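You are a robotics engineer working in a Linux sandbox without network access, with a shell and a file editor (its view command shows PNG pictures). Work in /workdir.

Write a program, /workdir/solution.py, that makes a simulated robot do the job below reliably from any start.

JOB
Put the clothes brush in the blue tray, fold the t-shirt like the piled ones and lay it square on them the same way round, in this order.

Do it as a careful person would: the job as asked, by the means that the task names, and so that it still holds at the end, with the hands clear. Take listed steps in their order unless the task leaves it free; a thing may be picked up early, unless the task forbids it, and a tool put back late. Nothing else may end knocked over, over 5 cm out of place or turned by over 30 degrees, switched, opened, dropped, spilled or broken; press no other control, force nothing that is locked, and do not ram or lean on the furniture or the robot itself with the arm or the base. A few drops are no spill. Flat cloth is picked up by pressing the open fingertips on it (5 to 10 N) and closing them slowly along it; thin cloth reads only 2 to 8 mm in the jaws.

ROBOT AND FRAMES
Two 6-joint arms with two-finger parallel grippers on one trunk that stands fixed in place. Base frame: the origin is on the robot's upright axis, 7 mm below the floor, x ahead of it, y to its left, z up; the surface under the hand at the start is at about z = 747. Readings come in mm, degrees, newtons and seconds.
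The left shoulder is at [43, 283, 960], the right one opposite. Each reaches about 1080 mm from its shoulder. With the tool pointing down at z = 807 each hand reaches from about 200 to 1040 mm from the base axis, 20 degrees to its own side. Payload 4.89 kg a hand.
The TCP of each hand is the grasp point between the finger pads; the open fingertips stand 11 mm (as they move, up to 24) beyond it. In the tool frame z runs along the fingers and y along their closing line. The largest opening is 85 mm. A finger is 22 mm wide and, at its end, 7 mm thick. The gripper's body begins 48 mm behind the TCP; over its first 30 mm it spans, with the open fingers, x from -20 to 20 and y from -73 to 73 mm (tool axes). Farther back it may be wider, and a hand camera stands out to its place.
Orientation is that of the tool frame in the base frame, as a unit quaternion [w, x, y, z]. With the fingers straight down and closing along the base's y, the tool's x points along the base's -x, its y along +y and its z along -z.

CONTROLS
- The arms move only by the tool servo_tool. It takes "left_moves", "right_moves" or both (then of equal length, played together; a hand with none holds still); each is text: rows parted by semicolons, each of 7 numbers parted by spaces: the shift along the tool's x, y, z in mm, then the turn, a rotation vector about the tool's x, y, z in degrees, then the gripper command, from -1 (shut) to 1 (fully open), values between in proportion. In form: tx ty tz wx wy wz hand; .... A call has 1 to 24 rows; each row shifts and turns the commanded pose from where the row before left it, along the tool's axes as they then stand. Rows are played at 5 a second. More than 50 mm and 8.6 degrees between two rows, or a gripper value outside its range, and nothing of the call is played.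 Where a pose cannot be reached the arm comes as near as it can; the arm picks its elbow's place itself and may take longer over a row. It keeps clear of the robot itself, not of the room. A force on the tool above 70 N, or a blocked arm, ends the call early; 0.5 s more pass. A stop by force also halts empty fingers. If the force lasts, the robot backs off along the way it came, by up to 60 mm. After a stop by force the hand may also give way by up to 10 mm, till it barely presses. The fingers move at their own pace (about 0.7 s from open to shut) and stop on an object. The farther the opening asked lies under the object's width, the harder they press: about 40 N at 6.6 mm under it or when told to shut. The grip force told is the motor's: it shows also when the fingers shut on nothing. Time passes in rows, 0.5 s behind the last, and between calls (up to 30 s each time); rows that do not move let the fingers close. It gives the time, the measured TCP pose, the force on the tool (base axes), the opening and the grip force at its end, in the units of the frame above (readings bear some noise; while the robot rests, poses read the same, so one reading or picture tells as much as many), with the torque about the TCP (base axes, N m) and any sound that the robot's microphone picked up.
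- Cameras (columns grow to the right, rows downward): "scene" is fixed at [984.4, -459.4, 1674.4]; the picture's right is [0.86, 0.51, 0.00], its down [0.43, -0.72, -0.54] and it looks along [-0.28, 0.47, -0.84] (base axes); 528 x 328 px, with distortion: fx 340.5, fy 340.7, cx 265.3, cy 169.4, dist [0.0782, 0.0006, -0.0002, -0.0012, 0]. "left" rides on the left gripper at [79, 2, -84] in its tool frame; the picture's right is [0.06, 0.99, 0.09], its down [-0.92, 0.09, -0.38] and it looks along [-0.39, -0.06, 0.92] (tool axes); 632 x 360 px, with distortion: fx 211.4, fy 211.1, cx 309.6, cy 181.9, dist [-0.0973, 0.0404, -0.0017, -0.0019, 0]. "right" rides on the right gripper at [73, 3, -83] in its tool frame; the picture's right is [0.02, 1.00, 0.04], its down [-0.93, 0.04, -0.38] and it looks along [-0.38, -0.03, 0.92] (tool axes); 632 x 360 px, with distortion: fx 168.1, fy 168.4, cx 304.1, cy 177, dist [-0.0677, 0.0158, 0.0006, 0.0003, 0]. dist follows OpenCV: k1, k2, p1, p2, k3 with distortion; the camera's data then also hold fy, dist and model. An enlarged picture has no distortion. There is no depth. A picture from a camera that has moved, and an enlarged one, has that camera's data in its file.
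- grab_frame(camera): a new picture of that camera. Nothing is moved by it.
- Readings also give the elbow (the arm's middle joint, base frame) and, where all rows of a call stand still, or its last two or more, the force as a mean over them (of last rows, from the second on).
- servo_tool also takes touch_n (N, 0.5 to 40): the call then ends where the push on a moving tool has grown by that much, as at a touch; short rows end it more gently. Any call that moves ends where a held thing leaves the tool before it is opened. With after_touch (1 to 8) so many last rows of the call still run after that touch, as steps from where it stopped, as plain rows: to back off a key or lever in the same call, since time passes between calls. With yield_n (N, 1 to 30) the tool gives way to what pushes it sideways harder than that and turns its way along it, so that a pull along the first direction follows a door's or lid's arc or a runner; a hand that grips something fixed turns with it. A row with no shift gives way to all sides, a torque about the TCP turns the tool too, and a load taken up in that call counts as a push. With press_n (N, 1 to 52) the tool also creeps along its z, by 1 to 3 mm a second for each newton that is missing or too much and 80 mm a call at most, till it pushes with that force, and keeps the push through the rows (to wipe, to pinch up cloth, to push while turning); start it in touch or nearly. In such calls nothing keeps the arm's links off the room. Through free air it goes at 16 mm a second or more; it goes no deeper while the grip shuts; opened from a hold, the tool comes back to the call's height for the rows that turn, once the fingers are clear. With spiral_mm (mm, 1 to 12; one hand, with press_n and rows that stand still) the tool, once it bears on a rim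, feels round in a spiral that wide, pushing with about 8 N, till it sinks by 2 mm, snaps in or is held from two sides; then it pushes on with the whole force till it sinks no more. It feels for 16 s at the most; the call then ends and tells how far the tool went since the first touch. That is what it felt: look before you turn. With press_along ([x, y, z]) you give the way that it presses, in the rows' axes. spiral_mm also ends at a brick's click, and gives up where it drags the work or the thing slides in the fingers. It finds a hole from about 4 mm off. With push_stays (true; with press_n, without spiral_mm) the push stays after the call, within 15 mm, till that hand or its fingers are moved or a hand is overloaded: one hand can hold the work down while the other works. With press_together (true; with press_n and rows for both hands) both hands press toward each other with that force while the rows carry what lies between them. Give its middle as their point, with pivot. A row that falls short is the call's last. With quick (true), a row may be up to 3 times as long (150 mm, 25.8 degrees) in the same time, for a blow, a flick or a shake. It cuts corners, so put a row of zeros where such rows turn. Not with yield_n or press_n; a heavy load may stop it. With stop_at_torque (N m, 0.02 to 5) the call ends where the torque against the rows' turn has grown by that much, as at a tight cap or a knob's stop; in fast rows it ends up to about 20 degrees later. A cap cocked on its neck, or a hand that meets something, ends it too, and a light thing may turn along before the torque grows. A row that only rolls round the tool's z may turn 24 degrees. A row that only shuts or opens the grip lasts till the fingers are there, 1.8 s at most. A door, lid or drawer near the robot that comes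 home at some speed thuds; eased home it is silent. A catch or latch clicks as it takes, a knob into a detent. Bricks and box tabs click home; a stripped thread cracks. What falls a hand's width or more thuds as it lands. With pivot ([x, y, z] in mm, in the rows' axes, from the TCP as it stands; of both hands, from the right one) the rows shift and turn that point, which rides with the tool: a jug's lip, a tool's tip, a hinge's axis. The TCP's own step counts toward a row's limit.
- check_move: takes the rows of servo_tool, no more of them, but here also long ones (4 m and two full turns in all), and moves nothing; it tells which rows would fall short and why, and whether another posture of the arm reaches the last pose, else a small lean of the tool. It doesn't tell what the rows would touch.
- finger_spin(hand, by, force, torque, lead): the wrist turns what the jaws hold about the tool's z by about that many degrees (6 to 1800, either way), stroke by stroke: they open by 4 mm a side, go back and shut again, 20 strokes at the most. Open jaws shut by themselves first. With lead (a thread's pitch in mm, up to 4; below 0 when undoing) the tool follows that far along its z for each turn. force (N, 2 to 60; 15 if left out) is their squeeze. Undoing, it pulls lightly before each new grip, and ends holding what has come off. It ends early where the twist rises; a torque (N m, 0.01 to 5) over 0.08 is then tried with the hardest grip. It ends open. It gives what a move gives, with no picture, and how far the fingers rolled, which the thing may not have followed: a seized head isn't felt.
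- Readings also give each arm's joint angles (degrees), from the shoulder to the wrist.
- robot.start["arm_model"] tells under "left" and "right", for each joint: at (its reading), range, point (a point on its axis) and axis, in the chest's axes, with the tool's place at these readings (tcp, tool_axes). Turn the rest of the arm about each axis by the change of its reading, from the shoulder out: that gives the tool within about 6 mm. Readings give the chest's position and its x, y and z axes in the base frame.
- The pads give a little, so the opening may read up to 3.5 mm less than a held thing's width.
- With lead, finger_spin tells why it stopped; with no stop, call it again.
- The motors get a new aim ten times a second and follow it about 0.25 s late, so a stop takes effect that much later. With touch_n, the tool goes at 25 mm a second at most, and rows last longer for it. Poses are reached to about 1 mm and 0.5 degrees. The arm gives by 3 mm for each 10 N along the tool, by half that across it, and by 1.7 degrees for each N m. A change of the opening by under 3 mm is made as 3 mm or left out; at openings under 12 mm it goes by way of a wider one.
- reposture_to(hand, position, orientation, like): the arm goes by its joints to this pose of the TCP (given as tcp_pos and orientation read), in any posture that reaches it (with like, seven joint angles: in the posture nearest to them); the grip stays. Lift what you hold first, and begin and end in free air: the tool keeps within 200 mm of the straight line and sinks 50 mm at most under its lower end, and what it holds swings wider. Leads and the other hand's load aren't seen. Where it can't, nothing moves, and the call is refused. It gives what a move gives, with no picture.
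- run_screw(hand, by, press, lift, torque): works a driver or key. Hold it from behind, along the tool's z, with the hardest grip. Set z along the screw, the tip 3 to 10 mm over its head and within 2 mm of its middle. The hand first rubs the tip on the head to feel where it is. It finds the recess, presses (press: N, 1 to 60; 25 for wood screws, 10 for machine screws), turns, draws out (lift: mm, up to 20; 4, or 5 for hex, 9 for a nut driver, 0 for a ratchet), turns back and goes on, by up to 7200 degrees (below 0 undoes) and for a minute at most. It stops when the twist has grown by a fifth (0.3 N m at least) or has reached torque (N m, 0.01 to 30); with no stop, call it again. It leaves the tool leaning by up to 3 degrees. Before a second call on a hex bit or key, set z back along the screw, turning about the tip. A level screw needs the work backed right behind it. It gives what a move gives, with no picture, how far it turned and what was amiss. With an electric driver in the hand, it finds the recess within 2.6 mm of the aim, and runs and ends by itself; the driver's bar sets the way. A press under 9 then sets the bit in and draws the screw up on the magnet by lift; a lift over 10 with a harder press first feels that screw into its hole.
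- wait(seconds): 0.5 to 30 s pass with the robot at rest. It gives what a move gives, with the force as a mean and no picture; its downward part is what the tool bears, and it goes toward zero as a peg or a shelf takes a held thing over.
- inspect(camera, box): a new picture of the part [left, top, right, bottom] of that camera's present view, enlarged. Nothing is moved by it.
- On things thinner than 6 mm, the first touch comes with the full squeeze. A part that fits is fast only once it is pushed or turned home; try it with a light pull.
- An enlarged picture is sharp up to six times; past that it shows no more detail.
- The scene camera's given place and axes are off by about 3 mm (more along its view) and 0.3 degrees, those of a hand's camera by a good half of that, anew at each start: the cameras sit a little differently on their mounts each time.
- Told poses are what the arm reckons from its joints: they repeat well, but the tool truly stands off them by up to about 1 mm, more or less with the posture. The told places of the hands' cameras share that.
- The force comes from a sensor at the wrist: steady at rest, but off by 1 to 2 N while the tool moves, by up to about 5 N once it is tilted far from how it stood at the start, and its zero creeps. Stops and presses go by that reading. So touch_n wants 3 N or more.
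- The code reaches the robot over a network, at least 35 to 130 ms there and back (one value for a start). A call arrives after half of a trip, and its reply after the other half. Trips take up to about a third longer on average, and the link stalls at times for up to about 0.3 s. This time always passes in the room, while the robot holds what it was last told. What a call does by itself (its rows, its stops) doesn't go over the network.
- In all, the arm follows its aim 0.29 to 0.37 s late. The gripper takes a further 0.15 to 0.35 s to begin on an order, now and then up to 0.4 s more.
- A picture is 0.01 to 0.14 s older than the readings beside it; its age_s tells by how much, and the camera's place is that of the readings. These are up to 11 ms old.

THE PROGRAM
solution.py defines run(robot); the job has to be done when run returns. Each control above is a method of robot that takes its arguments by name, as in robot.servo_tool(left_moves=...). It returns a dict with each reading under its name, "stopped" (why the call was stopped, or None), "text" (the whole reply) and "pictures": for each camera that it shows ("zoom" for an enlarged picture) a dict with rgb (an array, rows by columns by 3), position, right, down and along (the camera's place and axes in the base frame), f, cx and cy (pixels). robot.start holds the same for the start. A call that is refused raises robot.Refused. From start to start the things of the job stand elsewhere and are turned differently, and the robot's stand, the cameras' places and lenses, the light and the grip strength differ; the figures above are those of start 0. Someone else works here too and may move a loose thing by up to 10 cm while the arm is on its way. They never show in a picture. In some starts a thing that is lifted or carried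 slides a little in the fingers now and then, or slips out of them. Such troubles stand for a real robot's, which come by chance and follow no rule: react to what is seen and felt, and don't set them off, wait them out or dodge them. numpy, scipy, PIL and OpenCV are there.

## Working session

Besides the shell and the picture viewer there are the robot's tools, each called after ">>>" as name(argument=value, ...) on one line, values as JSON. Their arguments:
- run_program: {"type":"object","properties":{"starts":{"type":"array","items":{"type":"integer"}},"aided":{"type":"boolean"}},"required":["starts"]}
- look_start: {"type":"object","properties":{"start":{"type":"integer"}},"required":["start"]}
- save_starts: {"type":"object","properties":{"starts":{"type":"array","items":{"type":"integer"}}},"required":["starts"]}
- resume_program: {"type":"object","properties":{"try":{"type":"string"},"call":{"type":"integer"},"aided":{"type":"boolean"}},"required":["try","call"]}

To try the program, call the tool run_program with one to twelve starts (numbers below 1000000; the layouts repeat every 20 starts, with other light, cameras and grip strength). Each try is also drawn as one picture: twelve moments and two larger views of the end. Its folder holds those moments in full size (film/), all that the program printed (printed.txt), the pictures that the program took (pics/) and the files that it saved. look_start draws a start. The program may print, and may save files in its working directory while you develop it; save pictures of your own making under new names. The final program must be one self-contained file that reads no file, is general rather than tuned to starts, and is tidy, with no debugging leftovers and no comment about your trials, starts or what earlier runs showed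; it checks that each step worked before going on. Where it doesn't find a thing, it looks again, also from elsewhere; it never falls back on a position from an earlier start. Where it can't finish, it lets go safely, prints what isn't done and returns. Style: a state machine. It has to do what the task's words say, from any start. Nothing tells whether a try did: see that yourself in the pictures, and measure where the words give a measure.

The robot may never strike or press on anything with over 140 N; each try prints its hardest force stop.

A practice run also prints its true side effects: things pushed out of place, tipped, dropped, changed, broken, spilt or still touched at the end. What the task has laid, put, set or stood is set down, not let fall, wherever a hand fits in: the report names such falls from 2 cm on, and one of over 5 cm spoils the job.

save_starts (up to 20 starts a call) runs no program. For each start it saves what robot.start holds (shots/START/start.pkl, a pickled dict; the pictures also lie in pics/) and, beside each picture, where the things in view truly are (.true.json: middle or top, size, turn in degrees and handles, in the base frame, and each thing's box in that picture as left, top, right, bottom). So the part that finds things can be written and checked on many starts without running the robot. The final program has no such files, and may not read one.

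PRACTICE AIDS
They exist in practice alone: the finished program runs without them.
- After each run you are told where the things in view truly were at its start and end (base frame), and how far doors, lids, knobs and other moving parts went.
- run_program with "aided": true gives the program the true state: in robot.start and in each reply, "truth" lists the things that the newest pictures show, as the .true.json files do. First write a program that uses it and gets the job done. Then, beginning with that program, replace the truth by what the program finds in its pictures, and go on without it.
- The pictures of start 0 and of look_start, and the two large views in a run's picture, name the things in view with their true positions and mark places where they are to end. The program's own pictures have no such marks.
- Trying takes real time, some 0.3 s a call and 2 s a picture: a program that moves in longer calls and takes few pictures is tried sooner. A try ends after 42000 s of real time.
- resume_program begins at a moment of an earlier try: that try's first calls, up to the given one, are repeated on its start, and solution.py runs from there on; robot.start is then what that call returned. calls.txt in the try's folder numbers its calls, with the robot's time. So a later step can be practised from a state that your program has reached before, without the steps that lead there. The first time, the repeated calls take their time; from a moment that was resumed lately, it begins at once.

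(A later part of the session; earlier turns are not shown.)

```bash
cd /workdir; wc -l src/* dev/hook.py dev/full.py dev/var.py; cat src/a_head.py; cat dev/var.py; cat build.sh
```

```text
  156 src/a_head.py
  229 src/b_arms.py
  346 src/d_see.py
  139 src/e_plan.py
   58 src/f_eyes.py
  344 src/g_job.py
   31 dev/hook.py
   25 dev/full.py
    6 dev/var.py
 1334 total
"""Put the clothes brush in the tray, fold the t-shirt and lay it on the pile.

The shirt lies print up and has to end print up, so every fold goes under: both
hands pinch the fold line, lift it until the loose part hangs, and lay the doubled
cloth down again. The two sides are folded on the table, the cross fold on the pile,
where the sides are then patted square.
Lengths are in mm, angles in degrees, places in the base frame.
"""
import itertools
import re
from collections import Counter, namedtuple

import cv2
import numpy as np
from scipy import ndimage, optimize
from scipy.spatial.transform import Rotation

HANDS = ("left", "right")
SIDE = {"left": 1, "right": -1}
OTHER = {"left": "right", "right": "left"}
UP = np.array([0.0, 0.0, 1.0])
WIDE_OPEN = 85.0
ROOM = 55.0  # that a pose should leave the arms
TRAVEL_HEIGHT = 120.0  # of the TCPs above the table

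# The flat shirt in its own axes: from the middle of the hem to the collar, and to the left.
HALF_OUTLINE = [(0, 181), (285, 183), (275, 218), (374, 281), (443, 172), (482, 73), (495, 60), (482, 34)]
OUTLINE = np.array(HALF_OUTLINE + [(a, -b) for a, b in HALF_OUTLINE[::-1]], float)
SHIRT_LENGTH = 495.0
# The print as blocks round the middle of the chest: from, to (along), from, to (across), darkness.
PRINT = [(8, 15, -9, 9, 0.4), (-14, 7, -15, 15, 1.0), (-21, -16, -27, 27, 0.7),
         (-43, -21, 17, 21, 0.3), (-43, -21, -21, -17, 0.3), (-65, -43, -17, 17, 1.0),
         (-93, -76, 15, 50, 0.5), (-93, -76, -50, 4, 0.55), (-107, -100, -33, 33, 0.35)]
FOLDED = np.array([244.0, 215.0])
PILED_MIDDLE, LAID_MIDDLE = (-2.0, -6.0), (-12.0, 0.0)  # of a piled and of a newly folded shirt, from the chest
NEAT = 25.0  # how far the folded shirt's edges may lie from the pile's
BRUSH = np.array([140.0, 44.0, 35.0])
TRAY = np.array([210.0, 120.0, 24.0])

BRUSH_GRIP = 33.0  # the TCP above the brush's foot
CARRY_LOW, CARRY_HIGH = 44.0, 105.0  # the carried brush's foot above the table: clear of the tray, of the pile
CLOTH = 4.0  # thickness of the flat shirt
STROKE = 6.5  # the fingertips above the table where they stroke a turned-over part back
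PINCH_GAP, STRIP_GAP = 30.0, 64.0  # the openings that a pinch starts from: on one layer, on the folded strip
HEM_PINCH, SHOULDER_PINCH = (25.0, 96.0), (445.0, 101.0)  # where a side fold is pinched
SIDE_LIFT = 192.0  # at this height a sleeve hangs free
CROSS_PINCH = (245.0, 46.0)  # where the cross fold is pinched
# The cross fold's way up (toward the collar, height). Drawn along, the hem half keeps the side folds shut.
PEEL = [(90.0, 130.0), (185.0, 232.0)]
HANG = 225.0  # the doubled strip below the fingertips
LANDING, LAID_AT, LAID_HEIGHT = 96.0, -79.0, 30.0  # the cross fold's way down, from the middle of the pile's top
BULGE = 0.0
TIPPED_AT, TIPPED_HEIGHT = -128.0, 33.0  # where the opened fingers then tip the pinched roll over to
# The fingertips that pat the sides in, from the middle of the pile's top: along; across from and to; height.
PAT_AT, PAT_FROM, PAT_TO, PAT_HEIGHT = 50.0, 162.0, 101.0, 4.0
PAT_GAP = 50.0


class Failure(Exception):
    """The job can't go on."""


class Setback(Exception):
    """A step went wrong; it is worth letting go and looking afresh."""


class TooTight(Setback):
    """The arms can't follow a plan; the next one has to leave them more room."""


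# ---------------------------------------------------------------- geometry

Pose = namedtuple("Pose", "pos rot gap")


def unit(v):
    return np.asarray(v, float) / max(np.linalg.norm(v), 1e-9)


def wrap(angle, period=360.0):
    return (angle + period / 2) % period - period / 2


def heading(v):
    return float(np.degrees(np.arctan2(v[1], v[0])))


def direction(yaw):
    return np.array([np.cos(np.radians(yaw)), np.sin(np.radians(yaw)), 0.0])


def turn(axis, angle):
    return Rotation.from_rotvec(unit(axis) * angle, degrees=True).as_matrix()


def leaned(rot, toward, angle):
    """The tool swung so that its fingers point more along the level direction `toward`."""
    return turn(np.cross(toward, UP), angle) @ rot


def tool_down(yaw=0.0):
    """Fingers down and closing across the direction `yaw`, with the camera behind them."""
    return turn(UP, yaw) @ np.diag([-1.0, 1.0, -1.0])


def tip_length(gap):
    """How far the fingertips stand beyond the TCP at this opening."""
    return float(np.interp(gap, [0, 20, 35, 50, 70, 85], [24.0, 23.6, 22.4, 20.4, 16.0, 11.0]))


def tips_at(point, rot, gap):
    """The pose with the middle of the fingertips over this point and their lowest edge level with it."""
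    edge = 11 * abs(rot[2, 0]) + gap / 2 * abs(rot[2, 1])
    return Pose(np.asarray(point, float) - tip_length(gap) * rot[:, 2] + edge * UP, rot, gap)


def tips_of(pose):
    return pose.pos + tip_length(pose.gap) * pose.rot[:, 2]


def shifted(pose, shift):
    return pose._replace(pos=pose.pos + shift)


def lifted(station, height):
    return {hand: shifted(pose, height * UP) for hand, pose in station.items()}


def turn_between(a, b):
    return Rotation.from_matrix(a.rot.T @ b.rot).as_rotvec(degrees=True)


def between(a, b, part):
    rot = a.rot @ Rotation.from_rotvec(turn_between(a, b) * part, degrees=True).as_matrix()
    return Pose(a.pos + (b.pos - a.pos) * part, rot, b.gap)


class Frame:
    """Level axes at a place: `along` the direction `yaw`, and `across` it to the left."""

    def __init__(self, x, y, z, yaw=0.0):
        self.origin = np.array([x, y, z], float)
        self.yaw = wrap(float(yaw))
        self.along, self.across = direction(yaw), direction(yaw + 90)

    def at(self, a=0.0, b=0.0, height=0.0):
        a, b, height = (np.asarray(v, float)[..., None] for v in (a, b, height))
        return self.origin + a * self.along + b * self.across + height * UP

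    def local(self, point):
        return (np.asarray(point) - self.origin) @ np.array([self.along, self.across]).T

    def moved(self, a=0.0, b=0.0, height=0.0, yaw=0.0):
        return Frame(*self.at(a, b, height), self.yaw + yaw)


LANDING,BULGE={483:(88,0),485:(88,0),496:(88,0),492:(88,0),489:(100,18),498:(100,18),516:(100,18),503:(100,18),481:(88,18),494:(88,18),497:(100,-12),490:(100,-12)}[START]
_rel=Job.release
def _release(self,hands,*w):
    if w: self.robot.say('@@ down'); snap(self,self.pile.origin,170)
    return _rel(self,hands,*w)
Job.release=_release
#!/bin/bash
cd /workdir; cat src/[a-z]_*.py > dev/sol.py; cat dev/sol.py "$@" > solution.py; python3 -m py_compile solution.py && date
```

```bash
cd /workdir; cat src/g_job.py | head -420
```

```text
# ---------------------------------------------------------------- the job

class Job:
    """The state machine: each state is a method that returns the next one, the last one None."""

    SURVEY_SPOTS = [(560, 50), (720, 250), (560, -200), (720, -100), (480, 350), (380, 0)]
    MOST_SETBACKS = 8

    def __init__(self, robot):
        self.robot = robot
        self.arms = Arms(robot)
        self.body = self.arms.body
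        self.eyes = Eyes(robot, self.arms)
        self.note_table(747.0)
        self.views = []
        self.shirt = self.brush = self.tray = self.pile = self.plan = self.brush_goal = None
        self.folded, self.flaps, self.tries = [], [], Counter()
        self.side, self.pat_at, self.way_back = -1, PAT_AT, []
        self.to_do = ["put the brush in the tray", "fold the t-shirt", "lay it square on the pile"]
        self.resume = self.survey

    def run(self):
        state = self.survey
        while state:
            try:
                state = state()
            except (Setback, self.robot.Refused) as setback:
                print(f"{state.__name__}: {setback}")
                if not self.may_try("recover", self.MOST_SETBACKS):
                    raise Failure("too many steps went wrong") from setback
                self.body.wanted += 12 * isinstance(setback, TooTight)
                state = self.recover

    # ---- helpers

    def note_table(self, height):
        self.table, self.body.floor = height, height + TRAVEL_HEIGHT

    def may_try(self, what, most):
        self.tries[what] += 1
        return self.tries[what] <= most

    def search(self, name, finder, views):
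        """Look for a thing in the given views, then from one survey spot after the other."""
        found = finder(views) if views else None
        for x, y in self.SURVEY_SPOTS:
            if found is None:
                self.views = self.eyes.look_with_both(np.array([x, y, self.table]), (350, 700), 590, 250)
                found = finder(self.views)
        if found is None:
            raise Failure(f"I can't find the {name}")
        return found

    def locate(self, name, finder, last_seen):
        """Look closely at where a thing was last seen; if it isn't there, search for it and look closely again."""
        for _ in range(3):
            if last_seen is None:
                last_seen = self.search(name, lambda views: finder(views, None), self.views)
            found = finder(self.eyes.look_with_one(last_seen.origin, 170, 380), last_seen.origin)
            if found is not None and np.linalg.norm(last_seen.local(found.origin)) < 50:
                return found
            last_seen, self.views = found, []
        raise Failure(f"I can't make out the {name}")

    def find_pile(self, views, near):
        chest = find_print(views, self.pile.origin[2] if self.pile else self.table + 58, near, self.shirt.at(340))
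        return chest and chest.moved(*PILED_MIDDLE)

    def note_pile(self, pile):
        self.pile, height = pile, max(pile.origin[2] - self.table, 40)
        self.body.avoid("pile", pile.moved(height=-height), [*FOLDED, height + 5])

    def feel(self, above):
        """The height at which shut fingertips meet something below this station, or None."""
        hand = next(iter(above))
        self.arms.travel(above)
        touched = any(self.arms.touch({hand: shifted(above[hand], -depth * UP)}, step=step)
                      for depth, step in ((36, 4.0), (70, 1.0)))
        height = tips_of(self.arms.measured(hand))[2]
        self.arms.move(above)
        return height if touched else None

    def approach(self, plan):
        """Hover over a plan's beginning, and make sure that the arms can follow it."""
        if self.body.room_for(plan) < ROOM / 3:
            raise Setback("that is out of the arms' reach")
        self.arms.travel(lifted(plan[0], 40))
        if self.arms.shortfall(plan) > 4 + (self.body.wanted - ROOM) / 3:
            raise TooTight("the arms would fall short")
        return plan

    def stuck_flap(self):
        """A turned-over part that reaches a fold line; those farther out fall open when their side hangs."""
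        return next((flap for flap in self.flaps if flap.area > 8000
                     or abs(self.shirt.local(flap.crease.at(-flap.depth))[1]) < SHOULDER_PINCH[1] + 15), None)

    def pinch(self, station, force):
        """Pinch up the cloth under both hands, if the shirt still lies where it was seen."""
        views = [self.eyes.take(hand) for hand in HANDS]
        bare = bare_area(views, "yellow", self.shirt.moved(height=CLOTH), shirt_outline(self.folded), 16)
        if bare > 1500 + sum(flap.area for flap in self.flaps) / 2 and self.may_try("aim at the shirt", 3):
            raise Setback("the t-shirt is no longer where I aimed")
        self.arms.move(station, step=20)
        for wider in (0, 12):
            gap = station["left"].gap + wider
            self.arms.grip(HANDS, gap, gap, *np.linspace(gap, 0, 2 + int(gap / 18)), press_n=force)
            if all(self.arms.holds(hand) for hand in HANDS):
                return
            self.arms.move({hand: shifted(pose, 6 * UP)._replace(gap=gap + 12) for hand, pose in station.items()})
        raise Setback("the pinch caught no cloth")

    def release(self, hands, *way_out):
        """Open just enough to let go, and leave by the given stations or else straight up."""
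        self.way_back, self.body.wanted = [], ROOM
        opened = {hand: self.arms.aim[hand]._replace(gap=min(self.arms.gap(hand) + 24, WIDE_OPEN)) for hand in hands}
        self.arms.move(opened)
        if way_out:
            self.arms.move(lifted(opened, 6), *way_out, step=10)
        else:
            self.arms.move(lifted(opened, 70), step=25)

    def let_go(self):
        """Set down whatever the hands hold."""
        self.arms.rest()
        way, self.way_back = self.way_back, []
        hands = [hand for hand in HANDS if self.arms.holds(hand)]
        if hands:
            self.arms.play(self.arms.rows(way, 25))
            station = {hand: self.arms.aim[hand] for hand in hands}
            drop = min(tips_of(pose)[2] for pose in station.values()) - self.table - CLOTH
            self.arms.touch(lifted(station, -drop), 5, 5)
            self.release(hands)

    # ---- states: getting to know the place

    def survey(self):
        self.shirt = self.search("t-shirt", lambda views: find_shirt(views, self.table, free_height=True), [])
        self.note_table(self.shirt.origin[2])
        self.note_pile(self.search("pile", lambda views: self.find_pile(views, None), self.views))
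        return self.feel_table

    def feel_table(self):
        for b, a in itertools.product((-230, 230), (220, 140, 60)):
            hand, spot = "left" if b > 0 else "right", self.shirt.at(a, b)
            above = {hand: tips_at(spot + 50 * UP, tool_down(), 0), OTHER[hand]: parked(OTHER[hand])}
            chart = work_chart(self.table + 10, 6, spot, 30)
            taken = any(chart.layer(self.views, name)[0].max() > 0.5 for name in ("yellow", "brown", "blue"))
            if taken or self.body.room(above) < ROOM / 2:
                continue
            height = self.feel(above)
            if height is not None and abs(height - self.table) < 18:
                self.note_table(height)
                self.resume = self.look_for_brush
                return self.look_for_brush
        raise Setback("I can't feel the table")

    # ---- states: the brush

    def look_for_brush(self):
        self.tray = self.locate("tray", lambda views, near: find_tray(views, self.table, near), self.tray)
        self.body.avoid("tray", self.tray, TRAY)
        self.brush = self.locate("brush", lambda views, near: find_brush(views, self.table, near), self.brush)
        corners = self.tray.local(self.brush.at(*box_outline(BRUSH).T))
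        if (np.abs(corners) < TRAY[:2] / 2).all():
            self.to_do.pop(0)
            self.resume = self.examine_shirt
            return self.examine_shirt
        return self.aim_at_brush

    def aim_at_brush(self):
        """Hover over the brush until it is seen where the hand is aimed."""
        hands = HANDS
        for _ in range(4):
            self.brush_goal = "tray"
            self.plan = plan_brush(self.body, self.brush, self.tray, hands)
            if self.body.room_for(self.plan) < ROOM - 10:
                self.brush_goal = "halfway"
                self.plan = plan_brush(self.body, self.brush, self.shirt.moved(200), hands)
            hands = list(self.plan[0])
            self.arms.travel({**self.plan[1], OTHER[hands[0]]: parked(OTHER[hands[0]])})
            aimed, self.brush = self.brush, find_brush([self.eyes.take(hands[0])], self.table, self.brush.origin)
            if self.brush is None:
                raise Setback("the brush isn't under the hand")
            if np.linalg.norm(aimed.local(self.brush.origin)) < 5 and abs(wrap(aimed.yaw - self.brush.yaw, 180)) < 4:
                return self.grasp_brush
        raise Setback("I can't aim at the brush")

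    def grasp_brush(self):
        (hand, _), = self.plan[0].items()
        self.arms.move(lifted(self.plan[0], 32), step=25)
        if not lies_there(self.eyes.take(hand), self.brush):
            raise Setback("the brush is no longer where I aimed")
        if self.arms.touch(self.plan[0], 6, 5):
            raise Setback("the fingers met something beside the brush")
        self.arms.grip([hand], BRUSH[1] + 10, 0, 0)
        if not BRUSH[2] - 8 < self.arms.gap(hand) < BRUSH[1] + 10:
            raise Setback("the brush isn't in the fingers")
        return self.carry_brush

    def carry_brush(self):
        (hand, end), = self.plan[-1].items()
        self.brush = None
        way = plan_carry(self.body, hand, self.arms.aim[hand], end, self.pile, self.table)
        self.arms.move(way[0], step=15)
        self.arms.move(*way[1:], step=35)
        self.way_back = way[::-1]
        if self.brush_goal == "tray":
            bare = bare_area([self.eyes.take(hand)], "blue", self.tray.moved(height=TRAY[2] - 5), box_outline(TRAY), 10)
            if bare > 1000 and self.may_try("aim at the tray", 2):
                raise Setback("the tray is no longer where I aimed")
        return self.set_brush_down

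    def set_brush_down(self):
        (hand, end), = self.plan[-1].items()
        below = {hand: shifted(end, -10 * UP)._replace(gap=0)}
        touched = self.arms.holds(hand) and self.arms.touch(below, 5, 2)
        if touched and self.arms.measured(hand).pos[2] > end.pos[2] + 10:
            self.arms.touch(below, 12, 2)  # levels a brush that has tilted in the fingers
        if not self.arms.holds(hand):
            raise Setback("the brush has left the fingers")
        if not touched or self.arms.measured(hand).pos[2] > end.pos[2] + TRAY[2] - 5:
            raise Setback("the brush hasn't come down where it should")
        self.release([hand])
        self.brush = Frame(*end.pos[:2], self.table)
        return self.look_for_brush

    # ---- states: the shirt

    def examine_shirt(self):
        self.views = self.eyes.look_with_both(self.shirt.at(250), (285, 330), 600)
        self.shirt = self.search("t-shirt", lambda views: find_shirt(views, self.table, self.folded,
                                                                     self.shirt.at(250), self.pile), self.views)
        self.flaps = find_flaps(self.views, self.shirt, self.folded)
        if not self.folded and self.tries["stroke"] < 3 and self.stuck_flap():
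            return self.stroke_flap
        for self.side in (-1, 1):
            if self.side not in self.folded or sticking_out(self.views, self.shirt, self.side, self.pile) > 1200:
                return self.fold_side
        return self.examine_pile

    def stroke_flap(self):
        begin, end = self.approach(plan_stroke(self.body, self.stuck_flap()))
        self.tries["stroke"] += 1
        self.arms.move(begin, step=15)
        self.arms.move(end, step=20)
        return self.examine_shirt

    def fold_side(self):
        on_line, raised, laid = self.approach(plan_side_fold(self.body, self.shirt, self.side))
        if not self.may_try("side fold", 7):
            raise Failure("a side of the t-shirt won't stay folded")
        self.pinch(on_line, 7)
        self.folded, self.way_back = list({*self.folded, self.side}), [lifted(laid, 10)]
        self.arms.move(raised, step=35)
        self.arms.move(laid, step=30)
        self.release(HANDS)
        return self.examine_shirt

    def examine_pile(self):
        pile = self.locate("pile", self.find_pile, self.pile)
        hand = "left" if pile.origin[1] > 0 else "right"
        height = self.feel({hand: tips_at(pile.at(height=55), tool_down(), 0), OTHER[hand]: parked(OTHER[hand])})
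        if height is None:
            raise Setback("I can't feel the pile")
        self.note_pile(Frame(*pile.origin[:2], height, pile.yaw))
        return self.lift_strip

    def lift_strip(self):
        self.plan = self.approach(plan_cross_fold(self.body, self.shirt, self.pile))
        across, *way_up, over_pile, _ = self.plan
        self.pinch(across, 8)
        self.arms.move(*way_up, step=25)
        self.arms.move(over_pile, step=30)
        return self.lay_strip

    def lay_strip(self):
        self.way_back = [self.plan[-3]]
        if not all(self.arms.holds(hand) for hand in HANDS):
            raise Setback("the t-shirt has left the fingers")
        pile = self.find_pile([self.eyes.take(hand) for hand in HANDS], self.pile.origin)
        if pile and max(np.linalg.norm(self.pile.local(pile.origin)), 2 * abs(wrap(pile.yaw - self.pile.yaw))) > 12:
            self.note_pile(Frame(*pile.origin[:2], self.pile.origin[2], pile.yaw))
            self.plan = plan_cross_fold(self.body, self.shirt, self.pile)
        over_pile, laid = self.plan[-2:]
        self.way_back, self.resume = [laid], self.check_pile
        self.body.floor = self.pile.origin[2] + TRAVEL_HEIGHT - 10
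        landed = lifted(over_pile, -43)
        halfway = {hand: shifted(between(landed[hand], laid[hand], 0.5), BULGE * (UP - self.pile.along)) for hand in HANDS}
        self.arms.move(over_pile, landed, halfway, laid, step=20)
        self.arms.touch(lifted(laid, 5 - LAID_HEIGHT), 4, 4)
        tipped = plan_tipping(self.body, self.pile, laid)
        self.release(HANDS, tipped, lifted(tipped, 25), lifted(laid, 40))
        return self.pat_sides

    def pat_sides(self):
        beside, against = self.approach(plan_pat(self.body, self.pile, self.pat_at))
        if self.arms.touch(beside, 5, 5):
            raise Setback("the fingers met something beside the pile")
        self.arms.touch(against, 12, 5)
        self.arms.move(lifted(beside, 3), step=12)
        return self.check_pile

    def check_pile(self):
        for height in (380, 480):
            views = self.eyes.look_with_one(self.pile.origin, 180, height)
            chest = find_print(views, self.pile.origin[2] + 22, self.pile.origin)
            if chest:
                break
        else:
            raise Failure("the t-shirt's front doesn't show on the pile")
        places = top_layer(views, self.pile)
        overhang = np.abs(places) - FOLDED / 2
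        if overhang[:, 1].max() > 14 and self.may_try("pat", 2):
            self.pat_at = np.clip(places[overhang[:, 1] > overhang[:, 1].max() - 3, 0].mean(), -75, 60)
            return self.pat_sides
        if overhang.max() > NEAT:
            raise Failure("the t-shirt hangs over the pile's edge")
        self.to_do.pop(0)
        if np.abs(self.pile.local(chest.at(*LAID_MIDDLE))).max() > NEAT or abs(wrap(chest.yaw - self.pile.yaw)) > 10:
            raise Failure("the t-shirt lies askew on the pile")
        self.to_do.pop(0)
        self.resume = self.finish
        return self.finish

    def finish(self):
        self.arms.travel({hand: parked(hand) for hand in HANDS})

    def recover(self):
        self.let_go()
        self.views = []
        return self.resume


def run(robot):
    job = Job(robot)
    try:
        job.run()
    except Failure as failure:
        print(f"Stopped: {failure}. Not done: {', '.join(job.to_do)}.")
        try:
            job.let_go()
            job.finish()
        except (Setback, robot.Refused) as setback:
            print(f"The hands may not be clear: {setback}")
```

```bash
cd /workdir; cat src/b_arms.py src/e_plan.py src/f_eyes.py
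```

```text
# ---------------------------------------------------------------- the arms

def segment_distances(first, second):
    """Clearances between two lists of capsules (end, end, radius), each with each."""
    p, q, r = (np.array(v)[:, None] for v in zip(*first))
    s, t, w = (np.array(v)[None] for v in zip(*second))
    u, v, d = q - p, t - s, p - s
    uu, vv, uv, ud, vd = ((x * y).sum(-1) for x, y in ((u, u), (v, v), (u, v), (u, d), (v, d)))
    i = np.clip((uv * vd - vv * ud) / np.maximum(uu * vv - uv * uv, 1e-6), 0, 1)
    j = np.clip((uv * i + vd) / vv, 0, 1)
    i = np.clip((uv * j - ud) / uu, 0, 1)
    return np.linalg.norm(d + i[..., None] * u - j[..., None] * v, axis=-1) - r - w


class Body:
    """A capsule model of both arms that tells how much room a pair of poses leaves."""

    UPPER, FORE, OFFSET, WRIST, TOOL = 425.0, 392.0, 134.0, 100.0, 242.0

    def __init__(self, start):
        chest = np.array(start["chest position"], float)
        self.base = {h: chest + start["arm_model"][h]["point"][0] for h in HANDS}
        self.mast = [(chest + [-40, 0, -200], chest + [-40, 0, 900], 60.0)]
        self.things = {}
        self.floor = 0.0  # the height that the TCPs travel above
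        self.wanted = ROOM

    def avoid(self, name, frame, size):
        """Keep the wrists and their cameras off a box that stands on this frame."""
        radius = size[2] / 2
        a, b = size[0] / 2 - radius, size[1] / 2 - radius
        self.things[name] = [(frame.at(-a, y, radius), frame.at(a, y, radius), radius)
                             for y in np.linspace(-b, b, 5)]

    def arm(self, hand, pose):
        """The arm's capsules, and its room against its reach, its joints' ends and itself."""
        base, side = self.base[hand], SIDE[hand]
        x, y, z = pose.rot.T
        wrist3 = pose.pos - self.TOOL * z
        out = np.hypot(*(wrist3 - base)[:2])
        yaw = heading(wrist3 - base) + side * np.degrees(np.arcsin(min(self.OFFSET / out, 1.0)))
        ahead, normal = direction(yaw), direction(yaw + 90)
        inward = -side * normal
        link = unit(np.cross(z, normal))
        wrist2 = wrist3 - self.WRIST * link
        far, high = (wrist2 - base) @ ahead, (wrist2 - base) @ UP
        span = np.hypot(far, high)
        bend = (span ** 2 + self.UPPER ** 2 - self.FORE ** 2) / (2 * self.UPPER * span)
        rise = np.arctan2(high, far) + np.arccos(np.clip(bend, -1, 1))
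        elbow = base + self.UPPER * (np.cos(rise) * ahead + np.sin(rise) * UP)
        wrist1 = wrist2 - 127 * inward
        roll = np.degrees(np.arctan2(y @ link, -x @ link))
        spread = (22 + 0.35 * pose.gap) * y
        capsules = [(base - 160 * UP, base + 20 * UP, 65), (base, base + 150 * inward, 62),
                    (base + 138 * inward, elbow + 138 * inward, 52), (elbow, elbow + 150 * inward, 60),
                    (elbow, wrist1, 42), (wrist1 - 15 * inward, wrist2, 42),
                    (wrist2 - 20 * link, wrist3, 42), (wrist3 - 20 * z, pose.pos - 85 * z, 44),
                    (pose.pos - 105 * z - 45 * x, pose.pos - 92 * z + 82 * x, 27),
                    (pose.pos - 48 * z - spread, pose.pos - 48 * z + spread, 22),
                    (pose.pos - 48 * z, pose.pos + 5 * z, 20)]
        own = segment_distances(capsules[:3] + self.mast, capsules[6:]).min()
        wrist = segment_distances(capsules[4:5], capsules[8:]).min()
        room = min(self.UPPER + self.FORE - span, span - 125, out - self.OFFSET - 20, own, wrist + 20,
                   3 * (170 - abs(roll)), 500 * (0.95 - abs(z @ normal)))
        for thing in self.things.values():
            room = min(room, segment_distances(thing, capsules[7:9]).min() + self.wanted - 15)
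        return capsules, room

    def room(self, station):
        """The least room (mm) at a station, with a hand that it leaves out parked; below zero it can't be taken."""
        (left, left_room), (right, right_room) = (self.arm(hand, station.get(hand) or parked(hand)) for hand in HANDS)
        return min(left_room, right_room, segment_distances(left, right).min())

    def room_along(self, stations):
        """The least room on straight ways through these stations (poses of both hands)."""
        room = np.inf
        for a, b in zip(stations, stations[1:]):
            count = 1 + int(max(np.linalg.norm(a[h].pos - b[h].pos) / 70
                                + np.linalg.norm(turn_between(a[h], b[h])) / 30 for h in b))
            for part in np.arange(1, count + 1) / count:
                room = min(room, self.room({h: between(a[h], b[h], part) for h in b}))
        return room

    def raised(self, station):
        return {hand: shifted(pose, max(self.floor - pose.pos[2], 0) * UP) for hand, pose in station.items()}

    def room_for(self, plan):
        """The least room at a plan's stations, and on the way down to the first and up from the last."""
        room = np.inf
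        for station in (*plan, self.raised(plan[0]), self.raised(plan[-1])):
            room = min(room, self.room(station))
            if room < 0:
                break
        return room

    def ranked(self, plans, room_of=None):
        """The plans (lists of stations) that leave full room in their order, then the others, the roomiest first."""
        tight = []
        for plan in plans:
            room = (room_of or self.room_for)(plan)
            if room >= self.wanted:
                yield plan
            else:
                tight.append((round(room / 2), plan))
        for _, plan in sorted(tight, key=lambda entry: -entry[0]):
            yield plan

    def choose(self, plans, room_of=None):
        return next(self.ranked(plans, room_of))


def parked(hand):
    """A pose high on the hand's own side that leaves the table to the other arm."""
    return Pose(np.array([400.0, 640.0 * SIDE[hand], 1200.0]), tool_down(), WIDE_OPEN)


class Arms:
    """Moves the hands through stations: poses by hand, reached together along straight lines."""

    def __init__(self, robot):
        self.robot = robot
        self.reading = dict(robot.start)
        self.body = Body(robot.start)
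        self.aim = {hand: self.measured(hand) for hand in HANDS}

    def measured(self, hand):
        w, x, y, z = self.reading[f"{hand}_orientation"]
        return Pose(np.array(self.reading[f"{hand}_tcp_pos"], float),
                    Rotation.from_quat([x, y, z, w]).as_matrix(), self.gap(hand))

    def gap(self, hand):
        return float(self.reading[f"{hand}_finger_gap"])

    def holds(self, hand):
        return self.aim[hand].gap == 0 and self.gap(hand) > 1.2

    def rows_text(self, rows):
        text = {}
        for hand in rows[0]:
            poses = [self.aim[hand]] + [row[hand] for row in rows]
            numbers = [(*(b.pos - a.pos) @ a.rot, *turn_between(a, b), np.clip(2 * b.gap / WIDE_OPEN - 1, -1, 1))
                       for a, b in zip(poses, poses[1:])]
            text[f"{hand}_moves"] = "; ".join(" ".join(f"{n:.3f}" for n in row) for row in numbers)
        return text

    def play(self, rows, **options):
        """Play rows (a station each). Gives why the robot stopped early, or None."""
        for first in range(0, len(rows), 24):
            part = rows[first:first + 24]
            reply = self.robot.servo_tool(**self.rows_text(part), **options)
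            self.reading.update(reply)
            short = False
            for hand, wanted in part[-1].items():
                pose = self.measured(hand)._replace(gap=wanted.gap)
                off = max(np.linalg.norm(pose.pos - wanted.pos), 2 * np.linalg.norm(turn_between(pose, wanted)))
                if reply["stopped"] or "press_n" in options or off > 6:
                    push = max(-np.dot(self.reading[f"{hand}_contact_force"], pose.rot[:, 2]), 0)
                    wanted = shifted(pose, 0.3 * push * pose.rot[:, 2])
                self.aim[hand] = wanted
                short |= off > 15 and "press_n" not in options
            if reply["stopped"]:
                return reply["stopped"]
            if short:
                raise TooTight("an arm fell short of its pose")
        return None

    def rest(self):
        self.reading.update(self.robot.wait(seconds=0.8))

    def rows(self, stations, step):
        now, rows = {hand: self.aim[hand] for station in stations for hand in station}, []
        for station in stations:
            goal = {**now, **station}
            count = 1 + int(max(max(np.linalg.norm(goal[h].pos - now[h].pos) / step,
                                    np.linalg.norm(turn_between(now[h], goal[h])) / 8) for h in now))
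            rows += [{h: between(now[h], goal[h], (i + 1) / count) for h in now} for i in range(count)]
            now = goal
        return rows

    def move(self, *stations, step=48.0, **options):
        """Go through the stations at `step` mm a row."""
        stopped = self.play(self.rows(stations, step), **options)
        if stopped:
            raise Setback(stopped)

    def touch(self, station, force=4.0, step=2.5):
        """Creep toward a station. Tells whether something was met on the way."""
        return self.play(self.rows([station], step), touch_n=force) is not None

    def grip(self, hands, *gaps, **options):
        self.move(*({hand: self.aim[hand]._replace(gap=gap) for hand in hands} for gap in gaps), **options)

    def shortfall(self, stations):
        """By how much the robot says it would fall short on a way through these stations."""
        text = self.robot.check_move(**self.rows_text(stations))["text"]
        if "fall short" not in text:
            return 0.0
        figures = re.findall(r"short by ([0-9.]+) mm and ([0-9.]+) deg", text)
        return max((max(float(shift), 2 * float(angle)) for shift, angle in figures), default=np.inf)

    def travel(self, goals):
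        """Go to the goals, high enough on the way and with the arms making way for each other."""
        body = self.body
        begin, end = body.raised(self.aim), body.raised({**self.aim, **goals})
        aside = {h: Pose(np.array([480, 380 * SIDE[h], body.floor + 120]), tool_down(), end[h].gap) for h in HANDS}
        routes = [[]] + [[{**begin, h: end[h]}] for h in HANDS]
        for h in HANDS:
            routes += [[{h: aside[h], OTHER[h]: between(begin[OTHER[h]], end[OTHER[h]], 0.5)}]]
        for h in HANDS:
            middle = between(begin[h], end[h], 0.5)
            routes += [[{**end, h: middle._replace(rot=turn(UP, 180) @ middle.rot)}]]
        routes += [[aside]]
        for h in HANDS:
            routes += [[{**begin, h: aside[h]}, {**end, h: aside[h]}]]
        for h, k in itertools.product(HANDS, HANDS):
            routes += [[{**begin, h: aside[h]}, aside, {**end, k: aside[k]}]]
        spare = body.wanted - min(ROOM, body.room(begin), body.room(end)) + 2
        ranked = body.ranked(([begin, *via, end] for via in routes), lambda route: body.room_along(route) + spare)
        checked = []
        for route in itertools.islice(ranked, 6):
            checked.append((self.shortfall([*route, {**end, **goals}]), route))
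            if not checked[-1][0]:
                break
        short, route = min(checked, key=lambda entry: entry[0])
        if short > 14:
            raise TooTight("the arms have no free way there")
        self.move(*route, goals)


# ---------------------------------------------------------------- plans

def easiest_first(*choices):
    """All combinations of these choices, those made of early entries first."""
    ranked = itertools.product(*(list(enumerate(choice)) for choice in choices))
    return [[value for _, value in mix] for mix in sorted(ranked, key=lambda mix: sum(i for i, _ in mix))]


def brush_pose(place, yaw, lean, height=0.0, gap=WIDE_OPEN):
    """A hand round the back of a brush that lies `height` above this place."""
    rot = leaned(tool_down(yaw), direction(yaw), lean)
    return Pose(place.at(height=BRUSH_GRIP + height), rot, gap)


def plan_brush(body, brush, goal, hands=HANDS):
    """Stations for one hand: round the brush, above it, above the goal, at the goal."""
    def plans():
        for lean, hand, pick, put in itertools.product((0, 10, -10, 20, -20, 28, -28), hands, (0, 180), (0, 180)):
            pick, put = wrap(brush.yaw, 180) + pick, wrap(goal.yaw, 180) + put
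            yield [{hand: brush_pose(place, yaw, lean, height)} for place, yaw, height in
                   ((brush, pick, 0), (brush, pick, CARRY_HIGH), (goal, put, CARRY_HIGH), (goal, put, 0))]

    return body.choose(plans())


def plan_carry(body, hand, begin, end, pile, table):
    """Stations that carry the brush low round the pile to above `end`, or else high over it."""
    def clear(a, b):
        for part in np.linspace(0, 1, 16):
            pose = between(a, b, part)
            along = unit(np.cross(pose.rot[:, 1], UP))
            spots = pile.local(pose.pos + np.outer([-0.5, 0, 0.5], BRUSH[0] * along))
            if np.linalg.norm(np.maximum(np.abs(spots) - FOLDED / 2, 0), axis=1).min() < 58:
                return False
        return True

    def plans():
        halfway = between(begin, end, 0.5)
        corners = [halfway.pos] + [end.pos + [ahead, -np.sign(end.pos[1] - begin.pos[1]) * 280, 0]
                                   for ahead in (-50, 0, 50)]
        for height, corner, other_way in itertools.product((CARRY_LOW, CARRY_HIGH), corners, (0, 180)):
            way = [begin, Pose((begin.pos + corner) / 2, turn(UP, other_way) @ halfway.rot, 0),
                   end._replace(pos=corner), end]
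            way = [Pose(np.array([*p.pos[:2], table + BRUSH_GRIP + height]), p.rot, 0) for p in way]
            if height == CARRY_HIGH or all(map(clear, way, way[1:])):
                yield [{hand: pose} for pose in way]

    return body.choose(plans(), lambda plan: body.room_along(plan) + 10)


def plan_stroke(body, flap):
    """Stations for one hand that strokes a turned-over part back with its shut fingertips."""
    def plans():
        hands = HANDS if flap.tip[1] > 0 else HANDS[::-1]
        for lean, hand, yaw in itertools.product((0, 10, -10, 20, -20, 30, -30), hands, (90, 270)):
            away = unit((flap.crease.origin - body.base[hand]) * [1, 1, 0])
            rot = leaned(tool_down(flap.crease.yaw + yaw), away, lean)
            yield [{hand: tips_at(flap.crease.at(a, 0, STROKE), rot, 0), OTHER[hand]: parked(OTHER[hand])}
                   for a in (-flap.depth - 15, flap.depth + 5)]

    return body.choose(plans())


def plan_side_fold(body, shirt, side):
    """Stations for both hands: on the fold line, with it lifted, and with it laid down again."""
    own = "left" if side > 0 else "right"
    path = ((0, CLOTH + 1), (SIDE_LIFT - 10, SIDE_LIFT), (0, CLOTH + 3))

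    def plans():
        for far, sideways in itertools.product((own, OTHER[own]), (0, 5)):
            for far_lean, near_lean, swing in easiest_first((0, 8, 16, 24, 30), (0, 8, -8, 16, -16, 24, -24),
                                                            (0, 15, 30)):
                plan = []
                for i, (inward, height) in enumerate(path):
                    station = {}
                    for hand, (a, b), lean in ((far, SHOULDER_PINCH, far_lean), (OTHER[far], HEM_PINCH, near_lean)):
                        rot = leaned(tool_down(shirt.yaw), shirt.along, lean)
                        tilt = swing if i == 1 else sideways * (hand != own)
                        rot = leaned(rot, -SIDE[hand] * shirt.across, tilt)
                        station[hand] = tips_at(shirt.at(a, side * (b - inward), height), rot, 0 if i else PINCH_GAP)
                    plan.append(station)
                yield plan

    return body.choose(plans())


def facing_hands(frame, a, b, height, gap, inward, swings):
    """The hands at either side of a frame's middle line, closing along it, with their cameras outward."""
    station = {}
    for hand, lean, swing in zip(HANDS, inward, swings):
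        side = SIDE[hand]
        rot = leaned(leaned(tool_down(frame.yaw - 90 * side), -side * frame.across, lean), frame.along, swing)
        station[hand] = tips_at(frame.at(a, side * b, height), rot, gap)
    return station


def swing_pairs(*swings):
    return [pair for pair in easiest_first(swings, swings) if abs(pair[0] - pair[1]) <= 30]


def plan_cross_fold(body, strip, pile):
    """Stations for both hands: across the strip, up until it hangs, over the pile, and laid down on it."""
    line, apart = CROSS_PINCH
    way_up = PEEL + [(PEEL[-1][0], pile.origin[2] - strip.origin[2] + HANG + 35)]
    free, laid = swing_pairs(0, 15, -15, 30, 45, 60), swing_pairs(10, 20, 0, 30, -10, 40, -20, -30, -40)
    stops = [(strip, line, apart, 2 * CLOTH + 2, STRIP_GAP, [(0, 0)]),
             *((strip, line + ahead, apart, height, 0, free) for ahead, height in way_up),
             (pile, LANDING, apart, HANG + 35, 0, free), (pile, LAID_AT, apart, LAID_HEIGHT, 0, laid)]

    def plans():
        for inward in easiest_first((22, 14, 30, 6, -2), (26, 34, 42)):
            yield [body.choose([facing_hands(*stop, inward, pair)] for pair in swings)[0] for *stop, swings in stops]

    return body.choose(plans())


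def plan_tipping(body, pile, laid):
    """The station to which the opened hands push the roll that their pinch has left standing."""
    def plans():
        for short, swings in itertools.product((0, 10, 20), swing_pairs(-20, -10, -30, 0)):
            station = {hand: tips_at(pile.at(TIPPED_AT + short, SIDE[hand] * CROSS_PINCH[1], TIPPED_HEIGHT),
                                     leaned(laid[hand].rot, pile.along, swing), PINCH_GAP)
                       for hand, swing in zip(HANDS, swings)}
            if all(abs(pose.rot[2, 1]) < 0.8 for pose in station.values()):  # else a knuckle drags on the shirt
                yield [station]

    return body.choose(plans())[0]


def plan_pat(body, pile, along):
    """Stations for both hands that pat the sides of the pile's top layer in: beside it, and against it."""
    def plans():
        for swings, inward in itertools.product(swing_pairs(0, 10, -10, 20, -20),
                                                easiest_first((10, 0, 20, -10), (15, 25, 35, 45))):
            yield [facing_hands(pile, along, b, PAT_HEIGHT, PAT_GAP, inward, swings) for b in (PAT_FROM, PAT_TO)]

    return body.choose(plans())


# ---------------------------------------------------------------- looking

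class Eyes:
    """Brings the hands' cameras over a place and takes their pictures."""

    CLEAR_ANGLE = 31.0  # from the tool's axis to where the fingers come into the picture

    def __init__(self, robot, arms):
        self.robot, self.arms, self.mounts = robot, arms, {}
        for hand in HANDS:
            picture, pose = robot.start["pictures"][hand], arms.measured(hand)
            self.mounts[hand] = {**picture, "position": (picture["position"] - pose.pos) @ pose.rot,
                                 **{axis: picture[axis] @ pose.rot for axis in ("right", "down", "along")}}

    def viewpoint(self, hand, eye, target, reach):
        """The pose with the camera at `eye` that shows `reach` before and behind the target."""
        mount = self.mounts[hand]
        top = np.degrees(np.arctan2(-mount["along"][0], mount["along"][2]) - np.arctan(mount["cy"] / mount["f"]))
        near, far = np.degrees(np.arctan2(target[0] - eye[0] + np.array([-reach, reach]), eye[2] - target[2]))
        lean = min((near + far - top - self.CLEAR_ANGLE) / 2, near - top - 2)
        rot = leaned(tool_down(), direction(0), lean)
        return Pose(np.asarray(eye, float) - rot @ mount["position"], rot, WIDE_OPEN)

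    def take(self, hand, target=None, reach=None):
        """A picture from where the hand is, enlarged round the target if that gains detail."""
        mount, pose = self.mounts[hand], self.arms.measured(hand)
        if target is not None:
            camera = {**mount, "position": pose.pos + pose.rot @ mount["position"],
                      **{axis: pose.rot @ mount[axis] for axis in ("right", "down", "along")}}
            u, v = project(camera, Frame(*target).at(*np.meshgrid(*np.outer(np.ones(2) * reach, [-1, 0, 1]))))
            rows, columns = mount["rgb"].shape[:2]
            box = [int(np.clip(value, 0, limit)) for value, limit in
                   ((u.min(), columns), (v.min(), rows), (u.max(), columns), (v.max(), rows))]
            if u.min() > -500 and 30 < box[2] - box[0] < 0.8 * columns and 30 < box[3] - box[1] < 0.8 * rows:
                return View(self.robot.inspect(camera=hand, box=box)["pictures"]["zoom"], pose)
        return View(self.robot.grab_frame(camera=hand)["pictures"][hand], pose)

    def look_with_both(self, target, reach, height, apart=170):
        """Pictures of a place from either side above it."""
        def plans():
            for back, inward, lower in easiest_first((50, 120, 190, 260, 330, -20), (1, 0.75, 0.5, 0.25, 0),
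                                                     (0, 50, 100)):
                yield [{hand: self.viewpoint(hand, [target[0] - back, inward * target[1] + apart * SIDE[hand],
                                                    target[2] + height - lower], target, np.min(reach))
                        for hand in HANDS}]

        self.arms.travel(self.arms.body.choose(plans())[0])
        return [self.take(hand, target, reach) for hand in HANDS]

    def look_with_one(self, target, reach, height):
        """A picture of a place from above it, by the hand on that side."""
        hand = "left" if target[1] > 0 else "right"
        plans = ([{hand: self.viewpoint(hand, target + [-back, 0, height], target, reach),
                   OTHER[hand]: parked(OTHER[hand])}] for back in (30, 100, -30, 170, -90, 240))
        self.arms.travel(self.arms.body.choose(plans)[0])
        return [self.take(hand, target, reach)]
```

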